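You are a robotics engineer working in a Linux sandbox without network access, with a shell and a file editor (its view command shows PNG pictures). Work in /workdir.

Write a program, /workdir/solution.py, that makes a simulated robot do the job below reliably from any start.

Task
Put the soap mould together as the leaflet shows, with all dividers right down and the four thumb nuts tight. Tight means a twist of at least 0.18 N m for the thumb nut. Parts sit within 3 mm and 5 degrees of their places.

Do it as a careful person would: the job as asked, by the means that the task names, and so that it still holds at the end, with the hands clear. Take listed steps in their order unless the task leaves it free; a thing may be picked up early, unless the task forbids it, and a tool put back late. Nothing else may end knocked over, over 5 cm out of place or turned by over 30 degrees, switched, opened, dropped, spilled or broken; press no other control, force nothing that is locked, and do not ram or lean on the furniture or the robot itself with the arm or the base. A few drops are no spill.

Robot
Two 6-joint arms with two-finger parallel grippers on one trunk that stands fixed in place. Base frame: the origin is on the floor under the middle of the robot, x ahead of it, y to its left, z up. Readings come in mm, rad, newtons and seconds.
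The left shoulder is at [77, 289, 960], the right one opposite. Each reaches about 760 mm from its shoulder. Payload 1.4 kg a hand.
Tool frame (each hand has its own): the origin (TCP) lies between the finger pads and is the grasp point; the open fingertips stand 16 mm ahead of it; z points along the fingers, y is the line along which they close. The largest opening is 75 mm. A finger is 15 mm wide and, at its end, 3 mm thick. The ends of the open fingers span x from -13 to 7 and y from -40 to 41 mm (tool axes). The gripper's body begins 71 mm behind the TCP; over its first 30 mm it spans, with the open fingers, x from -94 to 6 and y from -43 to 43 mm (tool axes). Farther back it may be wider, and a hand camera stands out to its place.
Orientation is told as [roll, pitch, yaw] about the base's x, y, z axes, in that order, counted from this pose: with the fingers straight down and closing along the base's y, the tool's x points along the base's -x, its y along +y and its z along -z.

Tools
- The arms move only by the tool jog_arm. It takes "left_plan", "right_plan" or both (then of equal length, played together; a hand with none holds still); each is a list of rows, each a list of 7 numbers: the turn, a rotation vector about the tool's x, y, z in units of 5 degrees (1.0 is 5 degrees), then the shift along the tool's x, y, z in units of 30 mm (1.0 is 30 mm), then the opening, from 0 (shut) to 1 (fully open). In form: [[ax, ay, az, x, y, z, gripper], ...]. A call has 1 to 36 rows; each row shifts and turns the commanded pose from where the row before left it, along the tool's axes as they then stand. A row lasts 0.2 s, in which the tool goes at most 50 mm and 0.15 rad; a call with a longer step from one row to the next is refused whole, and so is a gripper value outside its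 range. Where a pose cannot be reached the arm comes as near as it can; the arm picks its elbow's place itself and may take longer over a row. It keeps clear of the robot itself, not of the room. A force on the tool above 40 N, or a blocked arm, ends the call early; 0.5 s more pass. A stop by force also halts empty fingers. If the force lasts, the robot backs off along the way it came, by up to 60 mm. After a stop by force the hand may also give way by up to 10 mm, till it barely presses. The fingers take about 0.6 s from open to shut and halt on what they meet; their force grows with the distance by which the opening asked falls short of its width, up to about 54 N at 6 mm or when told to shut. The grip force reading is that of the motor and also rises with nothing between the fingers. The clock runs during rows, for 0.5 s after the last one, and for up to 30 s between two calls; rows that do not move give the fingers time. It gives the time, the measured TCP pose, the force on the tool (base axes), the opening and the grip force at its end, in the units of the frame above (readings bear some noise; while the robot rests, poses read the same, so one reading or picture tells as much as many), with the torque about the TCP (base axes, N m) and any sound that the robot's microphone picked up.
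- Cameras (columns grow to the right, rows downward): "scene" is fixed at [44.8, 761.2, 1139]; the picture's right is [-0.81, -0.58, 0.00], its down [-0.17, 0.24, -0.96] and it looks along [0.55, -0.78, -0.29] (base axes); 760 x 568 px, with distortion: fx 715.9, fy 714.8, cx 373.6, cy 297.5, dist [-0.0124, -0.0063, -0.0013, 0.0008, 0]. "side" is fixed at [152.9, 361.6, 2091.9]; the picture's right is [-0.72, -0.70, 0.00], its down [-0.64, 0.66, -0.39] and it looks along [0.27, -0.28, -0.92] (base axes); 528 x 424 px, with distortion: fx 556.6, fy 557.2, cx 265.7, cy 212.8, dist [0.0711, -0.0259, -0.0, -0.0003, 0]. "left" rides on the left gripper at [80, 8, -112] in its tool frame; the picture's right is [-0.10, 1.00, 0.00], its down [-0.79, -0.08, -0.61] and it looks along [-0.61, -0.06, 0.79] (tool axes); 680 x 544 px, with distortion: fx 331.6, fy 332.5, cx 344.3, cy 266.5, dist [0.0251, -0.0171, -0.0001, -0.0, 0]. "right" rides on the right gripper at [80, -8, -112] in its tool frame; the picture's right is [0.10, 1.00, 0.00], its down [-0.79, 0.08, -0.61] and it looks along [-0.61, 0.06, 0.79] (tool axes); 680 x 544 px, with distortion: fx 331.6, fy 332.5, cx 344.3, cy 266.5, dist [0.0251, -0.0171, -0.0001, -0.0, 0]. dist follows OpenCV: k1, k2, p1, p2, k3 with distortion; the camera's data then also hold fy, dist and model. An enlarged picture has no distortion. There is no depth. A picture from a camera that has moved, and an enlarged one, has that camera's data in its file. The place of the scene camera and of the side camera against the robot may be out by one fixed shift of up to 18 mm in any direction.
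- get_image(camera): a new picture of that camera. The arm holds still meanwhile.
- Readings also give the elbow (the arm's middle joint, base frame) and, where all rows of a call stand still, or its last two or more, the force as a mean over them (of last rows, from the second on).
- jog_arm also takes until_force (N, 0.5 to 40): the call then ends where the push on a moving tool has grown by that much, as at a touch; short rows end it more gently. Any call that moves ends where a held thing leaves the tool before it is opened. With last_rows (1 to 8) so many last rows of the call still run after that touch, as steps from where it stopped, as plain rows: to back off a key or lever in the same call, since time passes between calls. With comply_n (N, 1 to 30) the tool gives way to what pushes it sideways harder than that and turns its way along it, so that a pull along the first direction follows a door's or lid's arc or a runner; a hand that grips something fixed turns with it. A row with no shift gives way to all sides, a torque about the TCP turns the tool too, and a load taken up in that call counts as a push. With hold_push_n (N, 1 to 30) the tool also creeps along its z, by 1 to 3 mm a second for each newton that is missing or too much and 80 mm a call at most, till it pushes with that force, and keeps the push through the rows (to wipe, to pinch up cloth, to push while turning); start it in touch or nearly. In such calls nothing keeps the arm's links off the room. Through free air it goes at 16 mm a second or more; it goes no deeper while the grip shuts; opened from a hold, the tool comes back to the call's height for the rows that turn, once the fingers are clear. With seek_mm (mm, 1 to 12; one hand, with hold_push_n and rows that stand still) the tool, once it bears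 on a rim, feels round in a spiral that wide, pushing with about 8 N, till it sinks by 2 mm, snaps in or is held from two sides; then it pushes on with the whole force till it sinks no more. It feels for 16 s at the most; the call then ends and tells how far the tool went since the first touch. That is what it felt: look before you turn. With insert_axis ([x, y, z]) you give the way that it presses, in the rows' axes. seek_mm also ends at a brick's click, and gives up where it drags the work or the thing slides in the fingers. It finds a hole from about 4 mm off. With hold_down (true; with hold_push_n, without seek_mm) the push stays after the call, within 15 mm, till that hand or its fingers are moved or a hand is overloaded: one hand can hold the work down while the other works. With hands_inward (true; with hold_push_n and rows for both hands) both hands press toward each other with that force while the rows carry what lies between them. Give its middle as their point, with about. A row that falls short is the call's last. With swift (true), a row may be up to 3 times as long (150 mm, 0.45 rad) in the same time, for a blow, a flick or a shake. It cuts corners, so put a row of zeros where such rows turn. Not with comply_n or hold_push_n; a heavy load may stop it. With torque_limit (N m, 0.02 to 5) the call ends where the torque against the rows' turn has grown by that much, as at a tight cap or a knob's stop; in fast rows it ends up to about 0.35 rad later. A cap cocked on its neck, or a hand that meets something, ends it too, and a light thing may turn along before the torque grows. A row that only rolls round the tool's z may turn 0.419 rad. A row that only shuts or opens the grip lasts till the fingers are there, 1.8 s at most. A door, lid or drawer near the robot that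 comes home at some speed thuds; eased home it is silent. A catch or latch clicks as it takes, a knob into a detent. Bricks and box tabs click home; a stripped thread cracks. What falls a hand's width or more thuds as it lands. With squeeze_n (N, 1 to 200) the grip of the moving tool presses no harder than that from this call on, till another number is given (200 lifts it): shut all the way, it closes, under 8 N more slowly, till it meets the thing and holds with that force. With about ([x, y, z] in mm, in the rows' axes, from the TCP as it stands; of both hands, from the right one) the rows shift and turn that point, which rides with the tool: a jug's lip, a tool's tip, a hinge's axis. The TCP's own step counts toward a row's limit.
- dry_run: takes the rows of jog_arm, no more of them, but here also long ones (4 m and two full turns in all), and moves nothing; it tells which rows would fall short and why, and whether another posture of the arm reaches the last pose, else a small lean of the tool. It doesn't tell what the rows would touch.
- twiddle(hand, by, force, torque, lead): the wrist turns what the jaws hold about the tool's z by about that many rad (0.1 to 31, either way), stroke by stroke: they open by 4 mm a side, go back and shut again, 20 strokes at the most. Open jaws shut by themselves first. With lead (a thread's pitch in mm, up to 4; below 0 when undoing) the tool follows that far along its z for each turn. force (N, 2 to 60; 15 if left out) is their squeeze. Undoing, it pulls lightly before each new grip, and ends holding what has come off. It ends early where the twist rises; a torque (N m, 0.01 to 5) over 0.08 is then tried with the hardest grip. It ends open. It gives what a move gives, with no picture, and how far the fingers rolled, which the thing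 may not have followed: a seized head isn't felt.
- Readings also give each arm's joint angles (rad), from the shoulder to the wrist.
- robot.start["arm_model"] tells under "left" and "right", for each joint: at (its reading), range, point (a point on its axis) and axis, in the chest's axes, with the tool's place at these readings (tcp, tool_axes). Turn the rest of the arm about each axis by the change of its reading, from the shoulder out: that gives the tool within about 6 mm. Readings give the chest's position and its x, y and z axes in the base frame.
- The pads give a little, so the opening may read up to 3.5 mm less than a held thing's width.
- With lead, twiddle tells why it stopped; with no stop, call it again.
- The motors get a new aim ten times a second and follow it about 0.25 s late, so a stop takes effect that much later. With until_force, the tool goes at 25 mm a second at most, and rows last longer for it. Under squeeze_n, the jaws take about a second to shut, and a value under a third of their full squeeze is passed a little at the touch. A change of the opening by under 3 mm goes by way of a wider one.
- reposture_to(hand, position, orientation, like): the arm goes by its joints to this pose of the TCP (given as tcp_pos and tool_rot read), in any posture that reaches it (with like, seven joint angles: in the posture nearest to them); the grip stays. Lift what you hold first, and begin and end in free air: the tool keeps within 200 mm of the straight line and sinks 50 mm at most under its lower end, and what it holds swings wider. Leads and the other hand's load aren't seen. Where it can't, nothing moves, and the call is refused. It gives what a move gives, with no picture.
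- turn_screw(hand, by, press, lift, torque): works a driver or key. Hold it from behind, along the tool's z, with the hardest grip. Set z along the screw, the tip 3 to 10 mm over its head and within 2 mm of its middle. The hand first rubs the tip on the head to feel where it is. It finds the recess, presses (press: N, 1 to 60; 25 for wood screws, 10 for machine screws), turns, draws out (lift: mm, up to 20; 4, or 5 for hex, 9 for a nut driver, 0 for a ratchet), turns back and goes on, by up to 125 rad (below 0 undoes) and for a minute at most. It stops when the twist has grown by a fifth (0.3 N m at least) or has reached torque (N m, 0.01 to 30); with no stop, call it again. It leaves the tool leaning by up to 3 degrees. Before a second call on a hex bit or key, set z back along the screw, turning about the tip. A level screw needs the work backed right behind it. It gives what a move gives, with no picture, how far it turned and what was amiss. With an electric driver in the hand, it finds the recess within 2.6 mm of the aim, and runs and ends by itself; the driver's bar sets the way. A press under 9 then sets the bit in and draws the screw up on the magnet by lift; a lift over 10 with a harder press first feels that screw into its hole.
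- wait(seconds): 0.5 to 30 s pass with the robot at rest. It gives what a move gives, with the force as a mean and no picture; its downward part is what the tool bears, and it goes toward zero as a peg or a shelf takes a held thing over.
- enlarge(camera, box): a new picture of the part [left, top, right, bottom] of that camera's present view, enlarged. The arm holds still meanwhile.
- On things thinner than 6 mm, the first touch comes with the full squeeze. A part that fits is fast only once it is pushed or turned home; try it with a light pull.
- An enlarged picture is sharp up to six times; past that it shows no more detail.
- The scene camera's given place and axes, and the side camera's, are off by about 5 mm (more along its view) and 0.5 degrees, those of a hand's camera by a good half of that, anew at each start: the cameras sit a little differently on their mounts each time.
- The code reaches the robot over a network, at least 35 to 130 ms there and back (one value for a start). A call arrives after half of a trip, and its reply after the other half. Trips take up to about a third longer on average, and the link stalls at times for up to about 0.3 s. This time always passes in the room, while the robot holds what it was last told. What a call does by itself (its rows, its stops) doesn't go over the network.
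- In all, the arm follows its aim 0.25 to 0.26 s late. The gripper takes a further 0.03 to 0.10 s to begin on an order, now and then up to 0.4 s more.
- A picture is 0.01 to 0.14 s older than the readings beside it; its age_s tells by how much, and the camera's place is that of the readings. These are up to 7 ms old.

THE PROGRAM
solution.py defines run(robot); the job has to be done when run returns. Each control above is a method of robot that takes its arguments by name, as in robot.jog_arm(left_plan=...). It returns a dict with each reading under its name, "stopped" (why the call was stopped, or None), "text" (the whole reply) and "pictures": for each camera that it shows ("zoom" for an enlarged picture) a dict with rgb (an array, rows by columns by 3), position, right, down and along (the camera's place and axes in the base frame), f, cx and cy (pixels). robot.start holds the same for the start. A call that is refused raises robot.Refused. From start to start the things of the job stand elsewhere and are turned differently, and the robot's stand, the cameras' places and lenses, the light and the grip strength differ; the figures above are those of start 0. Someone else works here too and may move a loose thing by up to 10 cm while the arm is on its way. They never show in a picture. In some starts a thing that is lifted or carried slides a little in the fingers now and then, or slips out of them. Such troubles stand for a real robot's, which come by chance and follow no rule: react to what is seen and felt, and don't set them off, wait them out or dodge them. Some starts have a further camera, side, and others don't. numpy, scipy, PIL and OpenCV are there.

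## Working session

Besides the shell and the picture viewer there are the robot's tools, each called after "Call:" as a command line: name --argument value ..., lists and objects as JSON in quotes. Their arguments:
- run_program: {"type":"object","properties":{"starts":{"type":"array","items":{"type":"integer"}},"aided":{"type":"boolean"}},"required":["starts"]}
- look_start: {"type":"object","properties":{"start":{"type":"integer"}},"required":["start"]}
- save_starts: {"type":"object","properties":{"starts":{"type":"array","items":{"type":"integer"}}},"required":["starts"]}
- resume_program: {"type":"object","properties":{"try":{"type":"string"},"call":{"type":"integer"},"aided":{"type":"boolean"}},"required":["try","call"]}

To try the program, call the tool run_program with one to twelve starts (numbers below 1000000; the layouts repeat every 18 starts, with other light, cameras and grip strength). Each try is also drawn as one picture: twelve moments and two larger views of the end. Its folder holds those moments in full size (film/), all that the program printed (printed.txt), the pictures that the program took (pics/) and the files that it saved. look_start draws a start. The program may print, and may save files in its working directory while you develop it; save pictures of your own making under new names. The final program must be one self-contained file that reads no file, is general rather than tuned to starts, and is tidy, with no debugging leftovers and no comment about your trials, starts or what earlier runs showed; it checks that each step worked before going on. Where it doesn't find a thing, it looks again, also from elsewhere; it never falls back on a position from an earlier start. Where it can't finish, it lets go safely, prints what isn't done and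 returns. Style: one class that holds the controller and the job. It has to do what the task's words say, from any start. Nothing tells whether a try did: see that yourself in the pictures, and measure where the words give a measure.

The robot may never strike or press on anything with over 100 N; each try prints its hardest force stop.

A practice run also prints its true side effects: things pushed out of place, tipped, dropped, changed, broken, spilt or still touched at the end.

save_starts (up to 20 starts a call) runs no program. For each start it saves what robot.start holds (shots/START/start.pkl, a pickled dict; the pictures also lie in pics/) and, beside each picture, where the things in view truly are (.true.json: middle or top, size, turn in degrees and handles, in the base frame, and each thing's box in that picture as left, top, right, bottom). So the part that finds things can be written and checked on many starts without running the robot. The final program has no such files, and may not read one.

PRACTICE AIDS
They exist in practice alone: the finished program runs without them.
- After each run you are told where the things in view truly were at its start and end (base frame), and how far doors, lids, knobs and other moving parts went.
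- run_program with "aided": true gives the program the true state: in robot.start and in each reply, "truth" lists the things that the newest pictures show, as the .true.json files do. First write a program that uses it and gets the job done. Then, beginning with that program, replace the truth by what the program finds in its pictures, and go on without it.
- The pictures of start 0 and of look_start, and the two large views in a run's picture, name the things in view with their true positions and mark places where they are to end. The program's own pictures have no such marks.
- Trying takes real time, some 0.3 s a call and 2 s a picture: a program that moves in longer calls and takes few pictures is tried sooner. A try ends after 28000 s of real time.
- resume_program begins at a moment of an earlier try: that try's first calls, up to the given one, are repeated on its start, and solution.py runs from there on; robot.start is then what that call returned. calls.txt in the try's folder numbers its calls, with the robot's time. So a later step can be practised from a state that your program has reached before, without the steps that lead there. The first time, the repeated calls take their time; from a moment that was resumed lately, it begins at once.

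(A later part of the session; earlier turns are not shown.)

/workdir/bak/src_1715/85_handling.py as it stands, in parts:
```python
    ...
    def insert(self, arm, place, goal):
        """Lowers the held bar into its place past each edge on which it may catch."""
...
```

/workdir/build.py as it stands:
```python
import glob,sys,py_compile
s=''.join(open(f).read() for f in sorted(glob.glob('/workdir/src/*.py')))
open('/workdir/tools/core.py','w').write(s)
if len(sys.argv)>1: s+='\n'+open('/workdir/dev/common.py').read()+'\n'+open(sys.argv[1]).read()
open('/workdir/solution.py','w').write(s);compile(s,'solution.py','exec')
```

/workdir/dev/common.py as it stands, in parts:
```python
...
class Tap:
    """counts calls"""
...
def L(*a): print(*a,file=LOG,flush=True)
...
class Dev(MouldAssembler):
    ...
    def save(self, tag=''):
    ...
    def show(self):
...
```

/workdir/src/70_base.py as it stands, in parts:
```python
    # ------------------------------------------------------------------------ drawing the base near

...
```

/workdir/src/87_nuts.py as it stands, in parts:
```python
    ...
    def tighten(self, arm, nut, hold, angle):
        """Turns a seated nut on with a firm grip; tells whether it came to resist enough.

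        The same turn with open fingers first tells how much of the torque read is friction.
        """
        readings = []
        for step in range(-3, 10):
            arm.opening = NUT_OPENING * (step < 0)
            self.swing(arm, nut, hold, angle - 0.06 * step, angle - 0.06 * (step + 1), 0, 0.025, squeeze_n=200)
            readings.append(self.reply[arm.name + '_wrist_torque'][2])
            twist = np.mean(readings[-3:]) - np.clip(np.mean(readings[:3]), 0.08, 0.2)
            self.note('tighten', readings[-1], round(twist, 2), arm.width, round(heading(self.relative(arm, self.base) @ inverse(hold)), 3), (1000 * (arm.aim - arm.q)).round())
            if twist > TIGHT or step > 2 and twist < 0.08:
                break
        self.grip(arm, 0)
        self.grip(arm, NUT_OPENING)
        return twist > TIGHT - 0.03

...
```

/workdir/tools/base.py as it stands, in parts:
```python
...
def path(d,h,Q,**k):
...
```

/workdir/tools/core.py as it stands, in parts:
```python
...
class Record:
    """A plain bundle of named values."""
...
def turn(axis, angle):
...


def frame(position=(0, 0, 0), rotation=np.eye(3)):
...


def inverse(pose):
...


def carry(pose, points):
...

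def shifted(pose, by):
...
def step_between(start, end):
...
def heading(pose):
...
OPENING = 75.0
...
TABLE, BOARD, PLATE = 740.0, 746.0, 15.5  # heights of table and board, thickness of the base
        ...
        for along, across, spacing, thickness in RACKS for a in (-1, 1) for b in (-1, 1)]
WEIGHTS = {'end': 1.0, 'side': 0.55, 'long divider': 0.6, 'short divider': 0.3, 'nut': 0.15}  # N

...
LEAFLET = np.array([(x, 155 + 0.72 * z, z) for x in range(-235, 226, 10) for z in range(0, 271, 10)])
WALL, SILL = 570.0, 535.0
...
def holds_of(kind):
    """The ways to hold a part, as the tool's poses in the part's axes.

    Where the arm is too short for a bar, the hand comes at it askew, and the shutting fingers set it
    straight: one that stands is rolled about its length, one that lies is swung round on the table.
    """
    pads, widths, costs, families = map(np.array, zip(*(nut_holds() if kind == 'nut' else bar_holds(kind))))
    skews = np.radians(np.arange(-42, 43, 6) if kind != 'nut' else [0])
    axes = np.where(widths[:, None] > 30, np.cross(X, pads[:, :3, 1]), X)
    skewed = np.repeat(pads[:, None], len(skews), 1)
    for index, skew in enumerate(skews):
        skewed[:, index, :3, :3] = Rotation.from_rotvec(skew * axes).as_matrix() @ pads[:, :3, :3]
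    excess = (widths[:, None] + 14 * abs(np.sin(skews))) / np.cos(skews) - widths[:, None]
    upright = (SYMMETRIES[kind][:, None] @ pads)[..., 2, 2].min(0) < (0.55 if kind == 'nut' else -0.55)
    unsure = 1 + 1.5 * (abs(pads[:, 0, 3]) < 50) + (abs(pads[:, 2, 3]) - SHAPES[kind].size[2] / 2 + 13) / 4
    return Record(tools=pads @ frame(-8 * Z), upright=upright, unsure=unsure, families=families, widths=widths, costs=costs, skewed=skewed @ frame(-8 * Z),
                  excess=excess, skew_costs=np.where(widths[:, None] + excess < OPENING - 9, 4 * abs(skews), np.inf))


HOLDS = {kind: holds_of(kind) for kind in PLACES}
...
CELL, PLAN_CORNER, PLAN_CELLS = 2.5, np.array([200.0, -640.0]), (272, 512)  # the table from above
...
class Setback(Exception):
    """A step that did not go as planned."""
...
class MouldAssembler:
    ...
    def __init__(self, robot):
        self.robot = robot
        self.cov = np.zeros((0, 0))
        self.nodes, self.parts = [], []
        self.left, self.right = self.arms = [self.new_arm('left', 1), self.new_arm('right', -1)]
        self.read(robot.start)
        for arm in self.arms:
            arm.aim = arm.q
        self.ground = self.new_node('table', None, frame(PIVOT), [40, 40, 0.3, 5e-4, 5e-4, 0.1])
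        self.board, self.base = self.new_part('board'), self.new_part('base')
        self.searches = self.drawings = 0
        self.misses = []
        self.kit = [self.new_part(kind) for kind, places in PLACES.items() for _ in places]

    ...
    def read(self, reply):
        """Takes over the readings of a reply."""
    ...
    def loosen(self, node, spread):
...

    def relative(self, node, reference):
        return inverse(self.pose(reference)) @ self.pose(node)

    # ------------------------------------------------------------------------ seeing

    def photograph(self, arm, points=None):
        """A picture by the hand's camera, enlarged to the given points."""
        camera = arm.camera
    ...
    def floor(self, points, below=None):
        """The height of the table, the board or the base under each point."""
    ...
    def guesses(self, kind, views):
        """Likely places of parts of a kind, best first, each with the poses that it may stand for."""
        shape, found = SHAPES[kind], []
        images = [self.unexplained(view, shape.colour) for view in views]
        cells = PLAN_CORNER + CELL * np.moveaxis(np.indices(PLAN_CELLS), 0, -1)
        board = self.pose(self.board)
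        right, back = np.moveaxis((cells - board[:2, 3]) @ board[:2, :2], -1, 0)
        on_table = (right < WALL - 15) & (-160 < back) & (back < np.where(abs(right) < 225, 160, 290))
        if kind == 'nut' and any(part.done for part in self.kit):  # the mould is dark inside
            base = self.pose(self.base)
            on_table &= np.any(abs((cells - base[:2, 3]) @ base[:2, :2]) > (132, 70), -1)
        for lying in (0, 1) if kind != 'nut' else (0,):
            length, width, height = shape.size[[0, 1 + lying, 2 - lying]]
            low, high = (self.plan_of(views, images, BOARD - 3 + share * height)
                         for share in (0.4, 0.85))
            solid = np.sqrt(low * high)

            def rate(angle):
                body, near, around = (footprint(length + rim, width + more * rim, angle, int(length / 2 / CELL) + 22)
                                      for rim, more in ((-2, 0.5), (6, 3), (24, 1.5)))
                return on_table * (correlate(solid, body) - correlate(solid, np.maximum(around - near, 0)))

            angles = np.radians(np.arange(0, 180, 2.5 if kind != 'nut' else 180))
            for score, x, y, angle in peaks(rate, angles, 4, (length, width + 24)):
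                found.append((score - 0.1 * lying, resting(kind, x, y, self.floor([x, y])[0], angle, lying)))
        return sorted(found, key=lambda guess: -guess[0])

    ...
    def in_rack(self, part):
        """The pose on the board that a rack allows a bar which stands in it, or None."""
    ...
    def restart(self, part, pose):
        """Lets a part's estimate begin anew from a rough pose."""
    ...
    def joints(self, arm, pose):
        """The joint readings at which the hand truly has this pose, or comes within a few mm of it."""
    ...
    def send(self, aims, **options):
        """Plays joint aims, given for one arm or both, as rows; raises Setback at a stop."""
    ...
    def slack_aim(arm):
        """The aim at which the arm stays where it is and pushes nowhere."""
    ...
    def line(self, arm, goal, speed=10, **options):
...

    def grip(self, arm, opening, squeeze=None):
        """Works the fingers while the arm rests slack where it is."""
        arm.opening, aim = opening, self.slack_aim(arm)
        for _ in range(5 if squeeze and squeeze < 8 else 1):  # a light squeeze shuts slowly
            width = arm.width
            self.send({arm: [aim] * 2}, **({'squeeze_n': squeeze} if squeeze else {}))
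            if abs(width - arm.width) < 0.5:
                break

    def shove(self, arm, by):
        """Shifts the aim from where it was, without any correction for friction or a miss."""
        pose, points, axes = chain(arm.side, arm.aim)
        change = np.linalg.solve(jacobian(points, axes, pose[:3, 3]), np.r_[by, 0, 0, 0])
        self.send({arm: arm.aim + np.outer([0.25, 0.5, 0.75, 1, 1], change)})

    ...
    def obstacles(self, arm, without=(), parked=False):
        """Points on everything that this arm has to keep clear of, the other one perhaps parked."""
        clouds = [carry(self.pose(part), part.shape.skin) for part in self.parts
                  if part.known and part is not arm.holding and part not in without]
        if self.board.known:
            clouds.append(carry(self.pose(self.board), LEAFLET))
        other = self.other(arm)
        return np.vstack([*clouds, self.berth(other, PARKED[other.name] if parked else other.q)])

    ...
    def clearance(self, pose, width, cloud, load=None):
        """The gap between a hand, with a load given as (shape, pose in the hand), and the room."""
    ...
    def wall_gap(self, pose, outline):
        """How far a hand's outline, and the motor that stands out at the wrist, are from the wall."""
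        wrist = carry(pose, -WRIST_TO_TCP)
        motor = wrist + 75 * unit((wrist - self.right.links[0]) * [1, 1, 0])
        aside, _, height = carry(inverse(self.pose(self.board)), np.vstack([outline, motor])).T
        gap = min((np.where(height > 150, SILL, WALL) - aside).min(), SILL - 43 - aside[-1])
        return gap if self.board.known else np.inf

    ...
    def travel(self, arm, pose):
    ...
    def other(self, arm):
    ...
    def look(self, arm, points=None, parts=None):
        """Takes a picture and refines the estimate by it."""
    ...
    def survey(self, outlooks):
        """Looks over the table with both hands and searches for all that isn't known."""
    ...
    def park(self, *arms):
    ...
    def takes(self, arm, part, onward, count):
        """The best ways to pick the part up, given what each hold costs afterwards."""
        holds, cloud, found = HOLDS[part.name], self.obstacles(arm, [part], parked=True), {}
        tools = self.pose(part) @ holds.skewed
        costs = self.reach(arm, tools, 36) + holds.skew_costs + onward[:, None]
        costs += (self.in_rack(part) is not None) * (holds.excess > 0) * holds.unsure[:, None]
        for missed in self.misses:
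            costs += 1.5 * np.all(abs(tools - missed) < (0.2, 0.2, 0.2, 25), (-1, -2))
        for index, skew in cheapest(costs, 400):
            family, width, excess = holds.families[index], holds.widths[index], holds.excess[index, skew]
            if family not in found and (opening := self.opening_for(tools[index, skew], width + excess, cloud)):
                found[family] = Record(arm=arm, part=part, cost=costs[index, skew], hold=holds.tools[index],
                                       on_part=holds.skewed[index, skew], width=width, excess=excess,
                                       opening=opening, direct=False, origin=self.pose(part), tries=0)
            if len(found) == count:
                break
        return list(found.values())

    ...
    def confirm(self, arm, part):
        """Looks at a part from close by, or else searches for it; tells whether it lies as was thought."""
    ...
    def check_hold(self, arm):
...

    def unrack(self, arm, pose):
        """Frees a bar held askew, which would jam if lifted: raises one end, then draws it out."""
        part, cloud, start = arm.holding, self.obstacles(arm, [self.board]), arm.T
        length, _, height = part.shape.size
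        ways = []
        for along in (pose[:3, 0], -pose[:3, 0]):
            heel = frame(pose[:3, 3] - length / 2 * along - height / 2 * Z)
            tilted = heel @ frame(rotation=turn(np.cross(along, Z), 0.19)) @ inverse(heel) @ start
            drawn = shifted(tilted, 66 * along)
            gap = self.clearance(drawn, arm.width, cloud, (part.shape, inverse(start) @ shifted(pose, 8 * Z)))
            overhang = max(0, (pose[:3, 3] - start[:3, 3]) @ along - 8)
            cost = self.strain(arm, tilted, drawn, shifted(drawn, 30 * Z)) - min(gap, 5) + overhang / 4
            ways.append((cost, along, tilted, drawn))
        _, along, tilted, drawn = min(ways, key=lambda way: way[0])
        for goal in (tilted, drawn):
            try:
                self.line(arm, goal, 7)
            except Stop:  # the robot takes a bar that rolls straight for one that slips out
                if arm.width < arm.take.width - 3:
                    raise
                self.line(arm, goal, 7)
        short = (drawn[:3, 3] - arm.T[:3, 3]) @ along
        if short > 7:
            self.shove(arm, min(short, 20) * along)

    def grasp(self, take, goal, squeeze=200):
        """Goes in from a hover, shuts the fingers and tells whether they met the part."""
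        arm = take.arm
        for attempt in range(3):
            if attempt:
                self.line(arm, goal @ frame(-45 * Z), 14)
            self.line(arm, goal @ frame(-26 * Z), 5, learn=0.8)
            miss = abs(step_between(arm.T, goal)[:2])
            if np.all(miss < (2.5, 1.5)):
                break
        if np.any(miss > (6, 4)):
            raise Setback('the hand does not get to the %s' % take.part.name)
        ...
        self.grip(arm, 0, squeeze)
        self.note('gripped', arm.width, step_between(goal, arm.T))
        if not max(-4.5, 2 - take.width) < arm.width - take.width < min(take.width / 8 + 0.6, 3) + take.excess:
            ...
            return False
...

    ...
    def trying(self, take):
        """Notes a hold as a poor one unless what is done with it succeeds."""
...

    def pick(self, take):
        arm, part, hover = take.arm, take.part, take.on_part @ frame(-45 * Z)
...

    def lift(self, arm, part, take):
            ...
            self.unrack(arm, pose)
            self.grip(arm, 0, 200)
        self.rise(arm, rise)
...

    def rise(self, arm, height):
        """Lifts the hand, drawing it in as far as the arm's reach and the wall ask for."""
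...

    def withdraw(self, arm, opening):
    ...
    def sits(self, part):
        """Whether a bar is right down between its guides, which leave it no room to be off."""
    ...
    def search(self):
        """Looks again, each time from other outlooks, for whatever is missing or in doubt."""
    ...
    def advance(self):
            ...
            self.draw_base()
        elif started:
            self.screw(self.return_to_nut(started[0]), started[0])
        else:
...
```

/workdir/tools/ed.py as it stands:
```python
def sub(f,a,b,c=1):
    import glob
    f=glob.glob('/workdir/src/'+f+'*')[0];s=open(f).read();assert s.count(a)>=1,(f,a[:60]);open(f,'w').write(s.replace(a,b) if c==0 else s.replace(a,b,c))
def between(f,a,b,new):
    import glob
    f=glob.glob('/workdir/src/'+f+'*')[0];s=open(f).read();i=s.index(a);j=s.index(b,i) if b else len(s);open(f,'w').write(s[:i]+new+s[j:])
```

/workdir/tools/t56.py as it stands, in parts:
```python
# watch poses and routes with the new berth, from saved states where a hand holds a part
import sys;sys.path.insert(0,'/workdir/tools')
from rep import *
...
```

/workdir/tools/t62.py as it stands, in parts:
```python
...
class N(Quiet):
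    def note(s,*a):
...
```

```bash
cd /workdir; cat > /tmp/e1.py <<'EOF'
import sys;sys.path.insert(0,'/workdir/tools')
from ed import *
# room frame
sub('20',"        self.searches = self.drawings = 0\n","        self.searches = self.drawings = self.slides = 0\n        self.home = None\n")
sub('20',"""    def relative(self, node, reference):
        return inverse(self.pose(reference)) @ self.pose(node)
""","""    def relative(self, node, reference):
        return inverse(self.pose(reference)) @ self.pose(node)

    def room(self):
        \"\"\"The pose in which the board was found, from which the leaflet and the wall are measured.\"\"\"
        return self.pose(self.board) if self.home is None else self.home
""")
sub('50',"clouds.append(carry(self.pose(self.board), LEAFLET))","clouds.append(carry(self.room(), LEAFLET))")
sub('50',"carry(inverse(self.pose(self.board)), np.vstack([outline, motor])).T","carry(inverse(self.room()), np.vstack([outline, motor])).T")
sub('40',"""        board = self.pose(self.board)
        right, back = np.moveaxis((cells - board[:2, 3]) @ board[:2, :2], -1, 0)
        on_table = (right < WALL - 15) & (-160 < back) & (back < np.where(abs(right) < 225, 160, 290))
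""","""        right, back = np.moveaxis((cells - self.room()[:2, 3]) @ self.room()[:2, :2], -1, 0)
        on_table = (right < WALL - 15) & (-160 < back) & (back < np.where(abs(right) < 225, 160, 290))
        on_table |= self.floor(cells.reshape(-1, 2)).reshape(PLAN_CELLS) > TABLE
""")
# no more light grips
between('50',"    def grip(self, arm, opening, squeeze=None):","    def shove(",'''    def grip(self, arm, opening):
        """Works the fingers while the arm rests slack where it is."""
        arm.opening = opening
        self.send({arm: [self.slack_aim(arm)] * 2}, squeeze_n=200)

''')
sub('90',"self.grip(arm, 0, 200)","self.grip(arm, 0)")
between('85',"    def unrack(self, arm, pose):","    def grasp(","")
between('85',"    def grasp(","        self.note('gripped'",'''    def straddle(self, take, goal):
        """Goes in from a hover till the open fingers are around the part."""
        arm = take.arm
        for attempt in range(3):
            if attempt:
                self.line(arm, goal @ frame(-45 * Z), 14)
            self.line(arm, goal @ frame(-26 * Z), 5, learn=0.8)
            miss = abs(step_between(arm.T, goal)[:2])
            if np.all(miss < np.multiply((2.5, 1.5), 1 + attempt / 2)):
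                break
        if np.any(miss > (9, max(4, (take.opening - take.width - take.excess) / 2 - 1.5))):
            raise Setback('the hand does not get to the %s' % take.part.name)
        self.line(arm, goal, 6, learn=0.6)

    def grasp(self, take, goal):
        """Shuts the fingers on a part and tells whether they met it."""
        arm = take.arm
        self.straddle(take, goal)
        self.grip(arm, 0)
''')
between('85',"    def pick(self, take):","    def rise(",'''    def approach(self, take):
        """Brings the open hand to a hover over a part and makes sure of where that lies."""
        arm, part, hover = take.arm, take.part, take.on_part @ frame(-45 * Z)
        self.park(self.other(arm))
        arm.opening = take.opening
        with self.trying(take):
            self.travel(arm, self.pose(part) @ hover)
        for again in (False, True):
            if not self.confirm(arm, part):
                raise Setback('the %s lies otherwise than it seemed to' % part.name)
            if again or np.linalg.norm(step_between(arm.T, self.pose(part) @ hover)[:2]) < 8:
                break
            self.line(arm, self.pose(part) @ hover, 8)

    def pick(self, take):
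        arm, part = take.arm, take.part
        self.approach(take)
        part.done = part.parent is self.base and part.name != 'nut' and self.sits(part)
        if not part.done:
            with self.trying(take):
                self.lift(arm, part, take)

    def lift(self, arm, part, take):
        goal = self.pose(part) @ take.on_part
        if self.clearance(goal, take.opening, self.obstacles(arm, [part])) < 0.5:
            raise Setback('something stands too near the %s' % part.name)
        if not self.grasp(take, shifted(goal, -1.5 * (take.width > 45) * Z)):  # a flat divider is thin
            part.known, part.place = False, None
            raise Setback('the hand missed the %s' % part.name)
        rise, part.place = 36 if part.place is None else 66, None
        self.rise(arm, rise)
        self.loosen(self.ground, [1, 1, 0, 0, 0, 0.002])
        self.check_hold(arm)

''')
sub('80',"        costs += (self.in_rack(part) is not None) * (holds.excess > 0) * holds.unsure[:, None]\n",
"        if self.in_rack(part) is not None:  # a bar that is held askew jams between the pegs\n            costs[holds.excess > 0] = np.inf\n")
between('10',"    unsure = 1 + 1.5","\n\nHOLDS =",'''    skew_costs = np.where(widths[:, None] + excess < OPENING - 9, 4 * abs(skews), np.inf)
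    return Record(tools=pads @ frame(-8 * Z), skewed=skewed @ frame(-8 * Z), upright=upright, families=families,
                  widths=widths, costs=costs, excess=excess, skew_costs=skew_costs)
''')
sub('10',"WEIGHTS = {","RACK_REACH, HINGE = 555.0, 400.0  # how far ahead a racked bar is easy to take; what the board swings about\nWEIGHTS = {")
s=open('/workdir/src/70_base.py').read()
s+='''
    def board_astray(self, kind):
        """How far to draw the board's racks near for the sides, or to push them back after those."""
        if kind == 'side':
            far = max((self.pose(part)[0, 3] - RACK_REACH for part in self.kit
                       if part.name == kind and part.known and self.in_rack(part) is not None), default=0)
            return min(far, 100) if far > 15 and self.slides < 3 else 0
        off = (inverse(self.room()) @ self.pose(self.board))[1, 3]
        return 1.6 * (off + 12) if off < -32 and self.slides < 6 else 0

    def slide_board(self, by):
        """Draws the board's left end near, or pushes it back, with the fingers around a racked bar."""
        arm, self.slides = self.left, self.slides + 1
        bars = [part for part in self.kit if part.known and (rack := self.in_rack(part)) is not None and rack[0, 3] < 0]
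        takes = [take for part in bars for take in self.takes(arm, part, HOLDS[part.name].costs, 1)]
        if not takes:
            raise Setback('the board cannot be reached')
        take = min(takes, key=lambda take: take.cost + self.relative(take.part, self.board)[0, 3] / 50)
        self.approach(take)
        start, self.home = self.pose(take.part) @ take.on_part, self.room()
        way, gap = -np.sign(by) * self.pose(self.board)[:3, 1], (take.opening - take.width) / 2
        self.straddle(take, start)
        try:
            for _ in range(int(abs(by) / 12) + 9):  # the soft wrist has to be led by ever more
                left = abs(by) + gap - (arm.T[:3, 3] - start[:3, 3]) @ way
                if left < 3 or abs(arm.aim - arm.q).max() > 0.35:
                    break
                goal = self.joints(arm, shifted(start, (abs(by) + gap - max(0, left - 14)) * way))
                self.send({arm: arm.aim + np.outer([1 / 3, 2 / 3, 1], goal - arm.q)})
                self.note('slide', round(left, 1), arm.aim - arm.q, step_between(start, arm.T), self.reply['left_force'])
        finally:
            self.swing_board(start[:3, 3], max(0, (arm.T[:3, 3] - start[:3, 3]) @ way - gap) * way)
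        self.grip(arm, take.opening)
        self.line(arm, shifted(arm.T @ frame(-45 * Z), -gap * way), 10)
        self.note('before', self.pose(self.board)[:3, 3], np.degrees(heading(self.pose(self.board))))
        self.look(arm, parts=[self.board, *bars])
        self.note('after', self.pose(self.board)[:3, 3], np.degrees(heading(self.pose(self.board))))
        self.survey([0])
        self.note('surveyed', self.pose(self.board)[:3, 3], np.degrees(heading(self.pose(self.board))))

    def swing_board(self, handle, shift):
        """Tells the filter that the board and all on it have swung, with one point shifted like this."""
        hinge = carry(self.pose(self.board), HINGE * X)
        angle = np.cross(handle - hinge, shift)[2] / np.square(handle - hinge).sum()
        beside = {part: self.pose(part) for part in self.kit if part.known and part.parent is self.ground
                  and self.floor(self.pose(part)[:3, 3])[0] == TABLE}
        self.ground.T = frame(handle + shift, turn(Z, angle)) @ frame(-handle) @ self.ground.T
        doubt = 0.2 * angle * np.r_[np.cross(Z, self.ground.T[:3, 3] - handle - shift) @ self.ground.T[:3, :3], Z]
        self.cov[self.ground.at, self.ground.at] += np.outer(doubt, doubt)
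        self.loosen(self.ground, [3, 3, 0, 0, 0, 0])
        for part, pose in beside.items():
            self.restart(part, pose)
'''
open('/workdir/src/70_base.py','w').write(s)
sub('70',"drawing the base near","drawing the base and the board near")
sub('90',"""        elif started:
""","""        elif by := self.board_astray(kind):
            self.slide_board(by)
        elif started:
""")
EOF
python3 /tmp/e1.py; grep -n "self.grip(" src/*.py | cut -c1-140; cat src/87_nuts.py
```

```text
src/70_base.py:124:        self.grip(arm, take.opening)
src/85_handling.py:65:        self.grip(arm, 0)
src/85_handling.py:124:        self.grip(arm, min(opening, OPENING))
src/87_nuts.py:89:        self.grip(arm, 0)
src/87_nuts.py:90:        self.grip(arm, NUT_OPENING)
src/90_job.py:12:        self.grip(arm, NUT_OPENING)
src/90_job.py:124:                    self.grip(arm, min(arm.width + 12, OPENING))
src/90_job.py:130:                    self.grip(arm, 0)

    # ------------------------------------------------------------------------ the nuts

    def stroke_angles(self, arm, seat, tools):
        """For holds of a nut on its seat: the turns about the stud, and which of them a stroke spans."""
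        outward = seat[:3, 3] - arm.links[0]
        middle = np.arctan2(outward[1], outward[0]) - heading(seat) - np.arctan2(-tools[:, 1, 0], -tools[:, 0, 0])
        angles = middle[:, None] + np.linspace(2.1, -2.1, 43)
        turns = np.tile(np.eye(4), (*angles.shape, 1, 1))
        turns[..., :3, :3] = Rotation.from_rotvec(angles.reshape(-1, 1) * Z).as_matrix().reshape(*angles.shape, 3, 3)
        poses = seat @ turns @ tools[:, None]
        free = self.strain(arm, poses, shifted(poses, 12 * Z)) < 0.4
        free[:, 21] &= self.reach(arm, poses[:, 21], 45) < 1.1
        return angles, np.c_[np.cumprod(free[:, 21::-1], 1)[:, :0:-1], np.cumprod(free[:, 21:], 1)] > 0

    def screwing_costs(self, arm, place, tools):
        seat = self.pose(self.base) @ place
        angles, spanned = self.stroke_angles(arm, seat, tools)
        costs = np.where(spanned.sum(1) > 12, 30 / (spanned.sum(1) + 1), np.inf)
        costs += 20 * np.maximum(0, tools[:, 2, 2] + 0.82)  # a hand that leans far needs wide swings
        return costs, np.array([seat @ frame(rotation=turn(Z, angle)) for angle in angles[:, 21]])

    @staticmethod
    def lift_of(nut):
        return nut.T[2, 3] - nut.place[2, 3]

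    def swing(self, arm, nut, hold, start, end, sinking=0.0, speed=0.135, **options):
        """Works the fingers, then turns the hand about a nut from one angle to another."""
        seat = self.pose(self.base) @ nut.place @ frame(self.lift_of(nut) * Z)
        shares = np.linspace(0, 1, int(abs(end - start) / speed) + 2)[1:]
        poses = [seat @ frame(-share * sinking * Z, turn(Z, start + share * (end - start))) @ hold
                 for share in shares]
        self.follow({arm: [self.joints(arm, pose) for pose in poses]}, pause=True, **options)

    def bearing(self, arm, nut, hold, near):
        """The angle about the stud at which the hand stands."""
        return near + wrapped(heading(inverse(self.pose(self.base) @ nut.place) @ arm.T @ inverse(hold)) - near)

    def look_at_nut(self, arm, nut):
        """Measures how high a nut is on its stud, and where the turning has taken the base."""
        lift = self.lift_of(nut)
        for again in (False, True):
            if again:
                self.loosen(self.base, [7, 7, 0, 0, 0, 0.04])
                self.check_mould([self.look(arm, parts=self.mould()).seen])
            seat = self.pose(self.base) @ nut.place
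            self.put(nut, self.base, shifted(seat, lift * Z), [0.3, 0.3, 2, 0.02, 0.02, 0.001])
            self.loosen(self.base, [1.5, 1.5, 0, 0, 0, 0.008])
            seen = self.look(arm, carry(seat, corners((-60, -60, -40), (60, 60, 45))), self.mould()).seen
            self.note('nut', self.lift_of(nut), seen[nut], self.pose(self.base)[:2, 3], heading(self.pose(self.base)))
            if seen[nut][0] > 0.5 - 0.1 * again and self.lift_of(nut) < 7.5:
                return
        nut.known, nut.place = False, None
        raise Setback('the nut is not on its stud')

    def run_down(self, arm, nut, hold, first, last, torque):
        """Turns a nut by up to five strokes between two angles; tells whether it came to resist."""
        sinking = (first - last) / (2 * np.pi)
        for _ in range(int(np.clip(self.lift_of(nut) / sinking + 1.6, 1, 5))):
            arm.opening = NUT_OPENING
            self.swing(arm, nut, hold, self.bearing(arm, nut, hold, (first + last) / 2), first)
            arm.opening, sunk = 0, np.clip(self.lift_of(nut), 0, sinking)
            try:
                self.swing(arm, nut, hold, first, last, sunk, squeeze_n=22, torque_limit=torque,
                           force=-1.5 * (self.lift_of(nut) > 5) * Z)
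            except Stop as stop:
                self.note('stopped', stop, arm.width, self.lift_of(nut), self.bearing(arm, nut, hold, (first + last) / 2) - first)
                return True
            self.note('stroke', arm.width, self.reply[arm.name + '_wrist_torque'][2], (self.relative(arm, self.base) @ inverse(hold))[:3, 3] - nut.T[:3, 3])
            if arm.width < 20:
                raise Setback('the hand has lost the nut')
            nut.T = shifted(nut.T, -sunk * Z)
        return False

    def tighten(self, arm, nut, hold, angle):
        """Turns a seated nut on with a firm grip; tells whether it came to resist enough.

        The same turn with open fingers first tells how much of the torque read is friction.
        """
        readings = []
        for step in range(-3, 10):
            arm.opening = NUT_OPENING * (step < 0)
            self.swing(arm, nut, hold, angle - 0.06 * step, angle - 0.06 * (step + 1), 0, 0.025, squeeze_n=200)
            readings.append(self.reply[arm.name + '_wrist_torque'][2])
            twist = np.mean(readings[-3:]) - np.clip(np.mean(readings[:3]), 0.08, 0.2)
            self.note('tighten', readings[-1], round(twist, 2), arm.width, round(heading(self.relative(arm, self.base) @ inverse(hold)), 3), (1000 * (arm.aim - arm.q)).round())
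            if twist > TIGHT or step > 2 and twist < 0.08:
                break
        self.grip(arm, 0)
        self.grip(arm, NUT_OPENING)
        return twist > TIGHT - 0.03

    def screw(self, arm, nut):
        """Runs a nut down its stud till it resists, then tightens it."""
        endings = self.endings(nut, nut.place)[arm]
        if endings.min() == np.inf:
            raise Setback('the stud is out of reach')
        hold = HOLDS['nut'].tools[endings.argmin()]
        angles, spanned = self.stroke_angles(arm, self.pose(self.base) @ nut.place, hold[None])
        first, last = angles[spanned][[0, -1]]
        middle = np.clip(angles[0, 21], last + 0.65, first - 0.3)
        torque = 0.09
        for _ in range(14):
            before = self.lift_of(nut)
            resists = self.run_down(arm, nut, hold, first, last, torque)
            torque += 0.04 * resists  # it may have been the friction of a joint that turns back
            arm.opening = NUT_OPENING
            self.swing(arm, nut, hold, self.bearing(arm, nut, hold, middle), middle + 0.3)
            self.look_at_nut(arm, nut)
            if self.lift_of(nut) < (3.2 if resists or self.lift_of(nut) > before - 0.25 else 0):
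                nut.done = self.tighten(arm, nut, hold, middle)
                if nut.done:
                    break
        self.withdraw(arm, NUT_OPENING)
        if not nut.done:
            raise Setback('a nut does not get tight')

    def screwer(self, nut, present=None):
        """The arm that turns a nut best, and its hold; it shouldn't have to reach across."""
        endings, aside = self.endings(nut, nut.place), self.pose(nut)[1, 3]
        arm = min(self.arms, key=lambda arm: endings[arm].min() + max(0, -arm.side * aside) / 60 - 0.8 * (arm is present))
        return arm, HOLDS['nut'].tools[endings[arm].argmin()]

    def return_to_nut(self, nut):
        """Brings a hand down around a nut that is on its stud already; gives that hand."""
        arm, hold = self.screwer(nut)
        turned = inverse(self.pose(self.base)) @ self.screwing_costs(arm, nut.place, hold[None])[1][0]
        self.park(self.other(arm))
        arm.opening = NUT_OPENING + 6
        self.travel(arm, shifted(self.pose(self.base) @ turned, 40 * Z) @ hold)
        self.look_at_nut(arm, nut)
        self.line(arm, shifted(self.pose(self.base) @ turned, self.lift_of(nut) * Z) @ hold, 8)
        return arm
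```

```bash
cd /workdir; cat > dev/slide.py <<'EOF'
def run(robot):
    a=Dev(Tap(robot))
    try:
        a.search();a.save('surveyed')
        by=a.board_astray('side');L('by',by)
        a.slide_board(by);a.save('slid');a.show()
        L('again',a.board_astray('side'),'back',a.board_astray('long divider'))
        sides=[p for p in a.kit if p.name=='side' and p.known and a.in_rack(p) is not None]
        far=max(sides,key=lambda p:a.pose(p)[0,3])
        take=a.takes(a.left,far,HOLDS['side'].costs,1)[0]
        a.pick(take);a.save('picked');L('q',a.left.q)
    except Exception:
        L(traceback.format_exc());print(traceback.format_exc()[-900:])
    a.show();print('calls',a.robot.n)
EOF
python3 build.py dev/slide.py; python3 tools/names.py
```

```text
undefined set()
self.? {'save', 'show', 'note'} unused methods set()
unused top set()
attr? {'equations', 'stop', 'enlarge', 'show', 'Refused', 'reposture_to', 'query', 'default_rng', 'note', 'standard_t', 'jog_arm', 'start', 'wait'}
```

Call:
run_program --starts '[0,5,13,15]'

```text
start 0: the program ran to its end; ended at 98 s after 41 calls; force stops 0; side effects: sm side0 is still touched; picture: runs/025_start0/film.png
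truly, at the start (base frame, mm): mould base middle [584.0, 27.0, 779.0], turned -89.0 degrees; mould end middle [721.0, -286.0, 765.0], turned -136.0 degrees; mould side middle [650.0, 323.0, 766.0], turned -89.0 degrees; short divider middle [451.0, 265.0, 774.0], turned -89.0 degrees; mould end middle [585.0, -238.0, 766.0], turned -78.0 degrees; mould side middle [590.0, 322.0, 766.0], turned -89.0 degrees; short divider middle [457.0, -215.0, 774.0], turned -89.0 degrees; long divider middle [530.0, 321.0, 774.0], turned -89.0 degrees; thumb nut middle [527.0, -179.0, 755.0], turned -89.0 degrees; thumb nut middle [501.0, -227.0, 755.0], turned -116.0 degrees; thumb nut middle [527.0, -391.0, 755.0], turned 137.0 degrees; thumb nut middle [576.0, -446.0, 748.0], turned -110.0 degrees; mould kit board middle [554.0, 26.0, 752.0], turned -89.0 degrees
truly, at the end (base frame, mm): mould base middle [530.0, 32.0, 779.0], turned -83.0 degrees; mould end middle [710.0, -271.0, 765.0], turned -145.0 degrees; mould side middle [558.0, 333.0, 800.0], turned -83.0 degrees; short divider middle [370.0, 253.0, 774.0], turned -83.0 degrees; mould end middle [561.0, -231.0, 766.0], turned -71.0 degrees; mould side middle [502.0, 326.0, 766.0], turned -83.0 degrees; short divider middle [431.0, -223.0, 774.0], turned -83.0 degrees; long divider middle [435.0, 318.0, 781.0], turned -87.0 degrees; thumb nut middle [496.0, -179.0, 755.0], turned -83.0 degrees; thumb nut middle [477.0, -230.0, 755.0], turned -109.0 degrees; thumb nut middle [522.0, -390.0, 755.0], turned 144.0 degrees; thumb nut middle [576.0, -446.0, 748.0], turned -110.0 degrees; mould kit board middle [500.0, 28.0, 752.0], turned -83.0 degrees; soap mould leaflet middle [817.0, 28.0, 873.0], turned -90.0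 degrees
calls 41

start 5: the program ran to its end; ended at 95 s after 38 calls; force stops 0; side effects: sm side0 is still touched; picture: runs/025_start5/film.png
truly, at the start (base frame, mm): mould base middle [516.0, 29.0, 779.0], turned 84.0 degrees; mould end middle [630.0, -357.0, 766.0], turned -96.0 degrees; mould side middle [606.0, 323.0, 766.0], turned -90.0 degrees; short divider middle [406.0, 268.0, 774.0], turned -90.0 degrees; mould end middle [571.0, -323.0, 766.0], turned 87.0 degrees; mould side middle [546.0, 323.0, 766.0], turned -90.0 degrees; short divider middle [406.0, -212.0, 774.0], turned -90.0 degrees; long divider middle [486.0, 323.0, 774.0], turned -90.0 degrees; thumb nut middle [546.0, -174.0, 755.0], turned -126.0 degrees; thumb nut middle [476.0, -237.0, 755.0], turned -90.0 degrees; thumb nut middle [436.0, -304.0, 755.0], turned 37.0 degrees; thumb nut middle [500.0, -388.0, 755.0], turned -18.0 degrees; mould kit board middle [506.0, 28.0, 752.0], turned -90.0 degrees
truly, at the end (base frame, mm): mould base middle [489.0, 29.0, 779.0], turned 88.0 degrees; mould end middle [626.0, -349.0, 766.0], turned -93.0 degrees; mould side middle [559.0, 328.0, 801.0], turned -87.0 degrees; short divider middle [364.0, 261.0, 774.0], turned -87.0 degrees; mould end middle [565.0, -319.0, 766.0], turned 90.0 degrees; mould side middle [501.0, 324.0, 766.0], turned -87.0 degrees; short divider middle [393.0, -218.0, 774.0], turned -87.0 degrees; long divider middle [434.0, 320.0, 781.0], turned -82.0 degrees; thumb nut middle [531.0, -172.0, 755.0], turned -122.0 degrees; thumb nut middle [465.0, -239.0, 755.0], turned -87.0 degrees; thumb nut middle [429.0, -308.0, 755.0], turned 41.0 degrees; thumb nut middle [498.0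, -388.0, 755.0], turned -14.0 degrees; mould kit board middle [479.0, 28.0, 752.0], turned -87.0 degrees; soap mould leaflet middle [769.0, 63.0, 873.0], turned -90.0 degrees
calls 38

start 13: the program ran to its end; ended at 98 s after 36 calls; force stops 0; side effects: sm side1 is still touched; picture: runs/025_start13/film.png
truly, at the start (base frame, mm): mould base middle [584.0, 6.0, 779.0], turned -89.0 degrees; mould end middle [704.0, -343.0, 766.0], turned -54.0 degrees; mould side middle [504.0, 305.0, 766.0], turned -88.0 degrees; short divider middle [449.0, 243.0, 774.0], turned -89.0 degrees; mould end middle [423.0, -222.0, 766.0], turned 86.0 degrees; mould side middle [588.0, 301.0, 766.0], turned -89.0 degrees; short divider middle [459.0, -237.0, 774.0], turned -89.0 degrees; long divider middle [528.0, 300.0, 774.0], turned -89.0 degrees; thumb nut middle [495.0, -218.0, 755.0], turned -121.0 degrees; thumb nut middle [553.0, -263.0, 755.0], turned 128.0 degrees; thumb nut middle [506.0, -371.0, 755.0], turned -163.0 degrees; thumb nut middle [602.0, -416.0, 755.0], turned 178.0 degrees; mould kit board middle [554.0, 5.0, 752.0], turned -89.0 degrees
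truly, at the end (base frame, mm): mould base middle [569.0, 7.0, 779.0], turned -87.0 degrees; mould end middle [700.0, -338.0, 766.0], turned -53.0 degrees; mould side middle [456.0, 302.0, 752.0], turned -86.0 degrees; short divider middle [425.0, 239.0, 774.0], turned -87.0 degrees; mould end middle [415.0, -226.0, 766.0], turned 88.0 degrees; mould side middle [561.0, 301.0, 799.0], turned -87.0 degrees; short divider middle [452.0, -240.0, 774.0], turned -87.0 degrees; long divider middle [499.0, 296.0, 785.0], turned -85.0 degrees; thumb nut middle [487.0, -220.0, 755.0], turned -119.0 degrees; thumb nut middle [547.0, -263.0, 755.0], turned 130.0 degrees; thumb nut middle [504.0, -372.0, 755.0], turned -161.0 degrees; thumb nut middle [601.0, -414.0, 755.0], turned 180.0 degrees; mould kit board middle [538.0, 5.0, 752.0], turned -87.0 degrees; soap mould leaflet middle [817.0, -22.0, 873.0], turned -90.0 degrees
calls 36

start 15: the program ran to its end; ended at 110 s after 43 calls; force stops 0; side effects: sm side1 is still touched; picture: runs/025_start15/film.png
truly, at the start (base frame, mm): mould base middle [574.0, 87.0, 779.0], turned -90.0 degrees; mould end middle [629.0, -308.0, 766.0], turned 93.0 degrees; mould side middle [708.0, 438.0, 760.0], turned -88.0 degrees; short divider middle [444.0, 326.0, 774.0], turned -90.0 degrees; mould end middle [476.0, -361.0, 765.0], turned -89.0 degrees; mould side middle [584.0, 382.0, 766.0], turned -90.0 degrees; short divider middle [444.0, -154.0, 774.0], turned -90.0 degrees; long divider middle [524.0, 381.0, 774.0], turned -90.0 degrees; thumb nut middle [514.0, -119.0, 755.0], turned -90.0 degrees; thumb nut middle [533.0, -177.0, 755.0], turned -109.0 degrees; thumb nut middle [514.0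, -239.0, 755.0], turned -90.0 degrees; thumb nut middle [521.0, -362.0, 752.0], turned -5.0 degrees; mould kit board middle [544.0, 86.0, 752.0], turned -90.0 degrees
truly, at the end (base frame, mm): mould base middle [566.0, 87.0, 779.0], turned -89.0 degrees; mould end middle [628.0, -307.0, 766.0], turned 94.0 degrees; mould side middle [708.0, 438.0, 760.0], turned -88.0 degrees; short divider middle [432.0, 325.0, 774.0], turned -89.0 degrees; mould end middle [476.0, -362.0, 765.0], turned -89.0 degrees; mould side middle [568.0, 382.0, 801.0], turned -89.0 degrees; short divider middle [440.0, -155.0, 774.0], turned -89.0 degrees; long divider middle [511.0, 381.0, 774.0], turned -89.0 degrees; thumb nut middle [510.0, -119.0, 755.0], turned -89.0 degrees; thumb nut middle [530.0, -177.0, 755.0], turned -108.0 degrees; thumb nut middle [512.0, -239.0, 755.0], turned -89.0 degrees; thumb nut middle [521.0, -362.0, 752.0], turned -5.0 degrees; mould kit board middle [536.0, 87.0, 752.0], turned -89.0 degrees; soap mould leaflet middle [813.0, 95.0, 873.0], turned -89.0 degrees
calls 43
```

```bash
cd /workdir; for s in 0 5 13 15; do echo == $s; grep -E "slide|before|after|surveyed|again|by |gripped|^q" runs/025_start$s/log.txt | cut -c1-200; done; grep -A14 "saved slid" runs/025_start0/log.txt | cut -c1-120
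```

```text
== 0
12 saved surveyed
by 95.65807456803782
18 55.2 slide 105.4 [ 0.01 -0.02  0.02  0.03 -0.    0.  ] [  0.39 -11.15  22.1    0.01   0.     0.  ] [11.9, 0.0, -1.5]
19 56.4 slide 93.3 [ 0.01 -0.04  0.03  0.06 -0.    0.01] [  0.49 -18.15   6.52  -0.02  -0.     0.  ] [13.0, -0.1, -3.5]
20 57.6 slide 86.5 [ 0.01 -0.04  0.02  0.11 -0.    0.02] [ -0.91 -21.05   1.44  -0.05  -0.     0.01] [14.8, 2.5, -5.5]
21 58.8 slide 83.6 [ 0.01 -0.04  0.03  0.15 -0.    0.03] [ -1.07 -23.37  -0.94  -0.04  -0.     0.01] [13.3, 0.3, -6.5]
22 60.0 slide 81.3 [ 0.01 -0.03  0.03  0.17 -0.    0.03] [ -1.34 -30.32  -3.96  -0.03  -0.     0.01] [13.6, 1.1, -3.9]
23 61.2 slide 74.4 [ 0.01 -0.02  0.03  0.15  0.    0.04] [ -1.74 -45.15  -5.86   0.    -0.     0.01] [14.8, -0.3, -1.7]
24 62.4 slide 59.6 [-0.   -0.01  0.03  0.12  0.01  0.04] [ -4.81 -64.99  -3.48   0.02  -0.     0.01] [12.3, -1.2, -1.2]
25 63.6 slide 39.7 [-0.01 -0.01  0.05  0.14  0.01  0.04] [ -4.78 -67.01  -1.41  -0.04  -0.01   0.01] [12.9, -3.6, -0.9]
26 64.8 slide 37.7 [-0.01 -0.01  0.04  0.18  0.02  0.04] [ -4.72 -72.99  -0.79  -0.04  -0.01   0.01] [13.7, -3.3, -0.3]
27 65.9 slide 31.7 [-0.02 -0.01  0.04  0.17  0.03  0.04] [ -3.34 -91.58   2.07   0.02  -0.01   0.  ] [9.4, -3.5, -2.5]
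28 67.1 slide 13.1 [-0.02 -0.01  0.05  0.14  0.04  0.04] [  -1.6  -110.42    2.49    0.03   -0.01    0.  ] [12.1, -5.1, -2.1]
30 70.8 before [493.31  28.11 745.98] -81.41716892644926
31 70.8 after [497.82  23.33 745.98] -83.13434731276827
34 76.8 surveyed [497.15  22.06 746.  ] -83.2345823770481
again 0 back -69.11187011820584
40 96.2 gripped 11.3 [-0.43  0.13  2.2  -0.    0.   -0.  ]
q [-0.16  1.13  0.76  1.3   1.56  1.54]
== 5
12 saved surveyed
by 55.044525335918934
18 55.5 slide 64.1 [ 0.01 -0.02  0.02  0.02  0.    0.  ] [-0.14 -9.28 16.68  0.    0.    0.  ] [8.6, 0.6, -0.4]
19 56.6 slide 54.6 [ 0.01 -0.03  0.02  0.07  0.    0.  ] [ -1.64 -13.55   4.75  -0.04  -0.     0.01] [10.3, 0.3, -2.0]
20 57.9 slide 50.4 [ 0.   -0.04  0.03  0.11  0.    0.01] [ -1.73 -17.01   1.94  -0.04  -0.     0.01] [13.8, -1.2, -5.6]
21 59.0 slide 47.0 [ 0.   -0.03  0.01  0.15  0.    0.01] [ -1.44 -23.73  -1.88  -0.04  -0.     0.01] [13.0, 0.0, -4.9]
22 60.2 slide 40.3 [-0.   -0.03  0.03  0.14  0.    0.02] [ -0.42 -34.45  -2.85  -0.01   0.     0.01] [12.8, -0.4, -3.8]
23 61.6 slide 29.6 [-0.   -0.02  0.03  0.13  0.    0.02] [  0.25 -50.29  -2.6    0.01   0.     0.  ] [12.8, 0.1, -3.6]
24 62.9 slide 13.8 [ 0.   -0.02  0.04  0.13 -0.    0.02] [  0.53 -58.54  -1.8   -0.01   0.     0.  ] [11.8, -0.6, -2.9]
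25 64.1 slide 5.5 [ 0.   -0.01  0.04  0.14 -0.    0.02] [  0.67 -63.    -0.95  -0.01   0.     0.  ] [10.4, 1.2, -2.1]
27 67.7 before [478.    31.39 746.04] -85.64080772929144
28 67.7 after [481.42  28.02 746.04] -86.66231930884378
31 73.8 surveyed [482.09  28.67 746.03] -86.5807717923176
again 0 back 0
37 93.0 gripped 11.2 [-0.79  0.21  1.01 -0.    0.   -0.  ]
q [-0.13  1.11  0.79  1.27  1.59  1.45]
== 13
12 saved surveyed
by 33.41670063429831
18 60.5 slide 43.2 [ 0.01 -0.03  0.03  0.02 -0.    0.  ] [-0.01 -9.57 21.75  0.01  0.    0.  ] [11.7, 1.0, -1.8]
19 61.7 slide 32.5 [ 0.01 -0.04  0.02  0.07 -0.01  0.01] [ -0.76 -15.73   7.82  -0.03  -0.     0.01] [14.7, -0.4, -3.9]
20 62.9 slide 26.6 [ 0.01 -0.05  0.03  0.12 -0.01  0.02] [ -0.83 -16.63   0.86  -0.05  -0.     0.01] [15.3, 0.0, -5.0]
21 64.1 slide 25.8 [ 0.01 -0.04  0.03  0.16 -0.01  0.02] [ -1.07 -19.86  -1.09  -0.04  -0.     0.01] [16.1, 0.1, -4.8]
22 65.3 slide 22.6 [ 0.01 -0.04  0.04  0.15 -0.01  0.02] [ -0.52 -32.28  -3.63  -0.01  -0.     0.01] [14.9, -0.8, -4.7]
23 66.6 slide 10.2 [ 0.01 -0.02  0.03  0.14 -0.01  0.03] [  0.23 -43.82  -4.23  -0.    -0.     0.  ] [13.7, -0.1, -3.2]
25 70.2 before [530.42  -0.2  746.  ] -86.71734030465588
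26 70.2 after [533.45  -2.45 746.  ] -87.56519065165826
29 76.2 surveyed [534.77  -1.06 746.  ] -87.55393041492502
again 0 back 0
35 95.7 gripped 11.2 [ 0.84  0.37 -3.48  0.    0.    0.  ]
q [-0.09  1.1   0.8   1.26  1.58  1.56]
== 15
12 saved surveyed
by 21.038225801643534
18 63.8 slide 30.6 [ 0.   -0.03  0.02  0.03 -0.   -0.01] [-1.93 -9.34 20.29  0.    0.    0.02] [11.0, 1.4, -1.7]
19 65.0 slide 20.5 [-0.   -0.04  0.02  0.08 -0.    0.  ] [ -1.58 -11.45   4.79  -0.04   0.     0.02] [13.2, 0.8, -4.3]
20 66.2 slide 18.5 [-0.01 -0.03  0.02  0.13 -0.    0.01] [ -1.64 -13.63  -0.75  -0.05   0.01   0.02] [13.7, 0.1, -4.0]
21 67.3 slide 16.4 [-0.01 -0.03  0.02  0.16 -0.    0.02] [ -1.78 -17.82  -3.19  -0.04   0.     0.02] [9.8, -1.5, -2.6]
22 68.5 slide 12.3 [-0.02 -0.02  0.03  0.17  0.    0.03] [ -1.55 -22.59  -4.85  -0.03  -0.     0.01] [13.4, 0.0, -3.1]
23 69.6 slide 7.5 [-0.02 -0.01  0.03  0.19  0.01  0.03] [ -1.46 -23.5   -4.78  -0.03  -0.     0.01] [8.4, -1.4, -1.8]
24 70.8 slide 6.6 [-0.02  0.    0.03  0.2   0.01  0.04] [ -1.25 -24.8   -4.81  -0.02  -0.     0.01] [14.6, -1.6, -0.3]
25 72.0 slide 5.3 [-0.02  0.01  0.04  0.2   0.02  0.04] [ -1.11 -26.28  -4.57  -0.02  -0.     0.  ] [7.0, -2.6, -0.2]
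26 73.1 slide 3.8 [-0.02  0.02  0.04  0.2   0.02  0.04] [ -0.99 -27.36  -4.44  -0.01  -0.     0.  ] [8.6, -2.4, 1.4]
28 76.6 before [523.8   80.65 746.01] -89.11642129987005
29 76.6 after [527.03  79.11 746.  ] -89.61876181080864
32 82.6 surveyed [526.85  80.38 746.  ] -89.61283413276023
again 0 back 0
42 108.4 gripped 11.3 [-0.02  0.11 -3.3   0.   -0.    0.  ]
q [-0.07  1.13  0.72  1.29  1.58 -1.62]
34 saved slid
   board True [497.1  22.1 746. ] [ -0.    0.  -83.2] 0 
   base True [527.1  25.6 761.6] [ -0.    0.  -83.3] 0 
   end True [ 556.4 -237.9  765.4] [ -1.2  -0.1 108.2] 6 
   end True [ 712.9 -281.   757.1] [ 1.5  1.9 35.2] 6 
   side True [561.9 326.4 766. ] [-0.6 -0.1 96.8] 6 
   side True [502.4 319.5 766. ] [-0.5 -0.  96.7] 6 
   long divider True [442.1 316.  774.2] [-0.1 -0.  96.8] 6.0 
   short divider True [ 426.4 -227.9  774. ] [  0.2   0.  -83.3] 6 
   short divider True [369.6 248.5 774.5] [  0.3   0.1 -83.2] 6 
   nut True [ 471.4 -235.6  754.2] [0.8 1.7 6.5] 0 
   nut True [ 491.6 -185.   754.2] [0.1 1.7 6.5] 0 
   nut True [ 568.7 -452.1  748.2] [ 1.4  1.4 -1.7] 0 
   nut True [ 514.8 -395.7  753.9] [0.8 1.  6.5] 0 
again 0 back -69.11187011820584
```

```bash
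cd /workdir; cat > /tmp/e1.py <<'EOF'
import sys;sys.path.insert(0,'/workdir/tools')
from ed import *
between('70',"        way, gap = -np.sign(by)","        self.note('before'",'''        way, gone, force = -np.sign(by) * self.pose(self.board)[:3, 1], 0, 2.0
        self.straddle(take, start)
        self.grip(arm, take.width + 4)
        try:
            for _ in range(int(abs(by) / 12) + 8):  # the soft wrist has to be led by the force that it takes
                wanted = min(gone + 16, abs(by) + 4)
                self.line(arm, shifted(start, wanted * way), 5, force=force * way)
                gone = (arm.T[:3, 3] - start[:3, 3]) @ way
                force += 0.15 * (wanted - gone)
                self.note('slide', round(gone, 1), round(force, 1), step_between(start, arm.T), self.reply['left_force'])
                if gone > abs(by) or force > 16:
                    break
        finally:
            self.swing_board(start[:3, 3], max(0, gone - 2) * way)
        self.withdraw(arm, take.opening)
''')
sub('10',"555.0, 400.0","555.0, 490.0")
EOF
python3 /tmp/e1.py; cat > dev/slide.py <<'EOF'
def run(robot):
    a=Dev(Tap(robot))
    try:
        a.search();a.save('surveyed')
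        by=a.board_astray('side');L('by',by)
        a.slide_board(by);a.save('slid');a.show()
        L('again',a.board_astray('side'),'back',a.board_astray('long divider'))
        a.slide_board(-by);a.save('slid');a.show()
    except Exception:
        L(traceback.format_exc());print(traceback.format_exc()[-900:])
    a.show();print('calls',a.robot.n)
EOF
python3 build.py dev/slide.py
```

```text
(no output)
```

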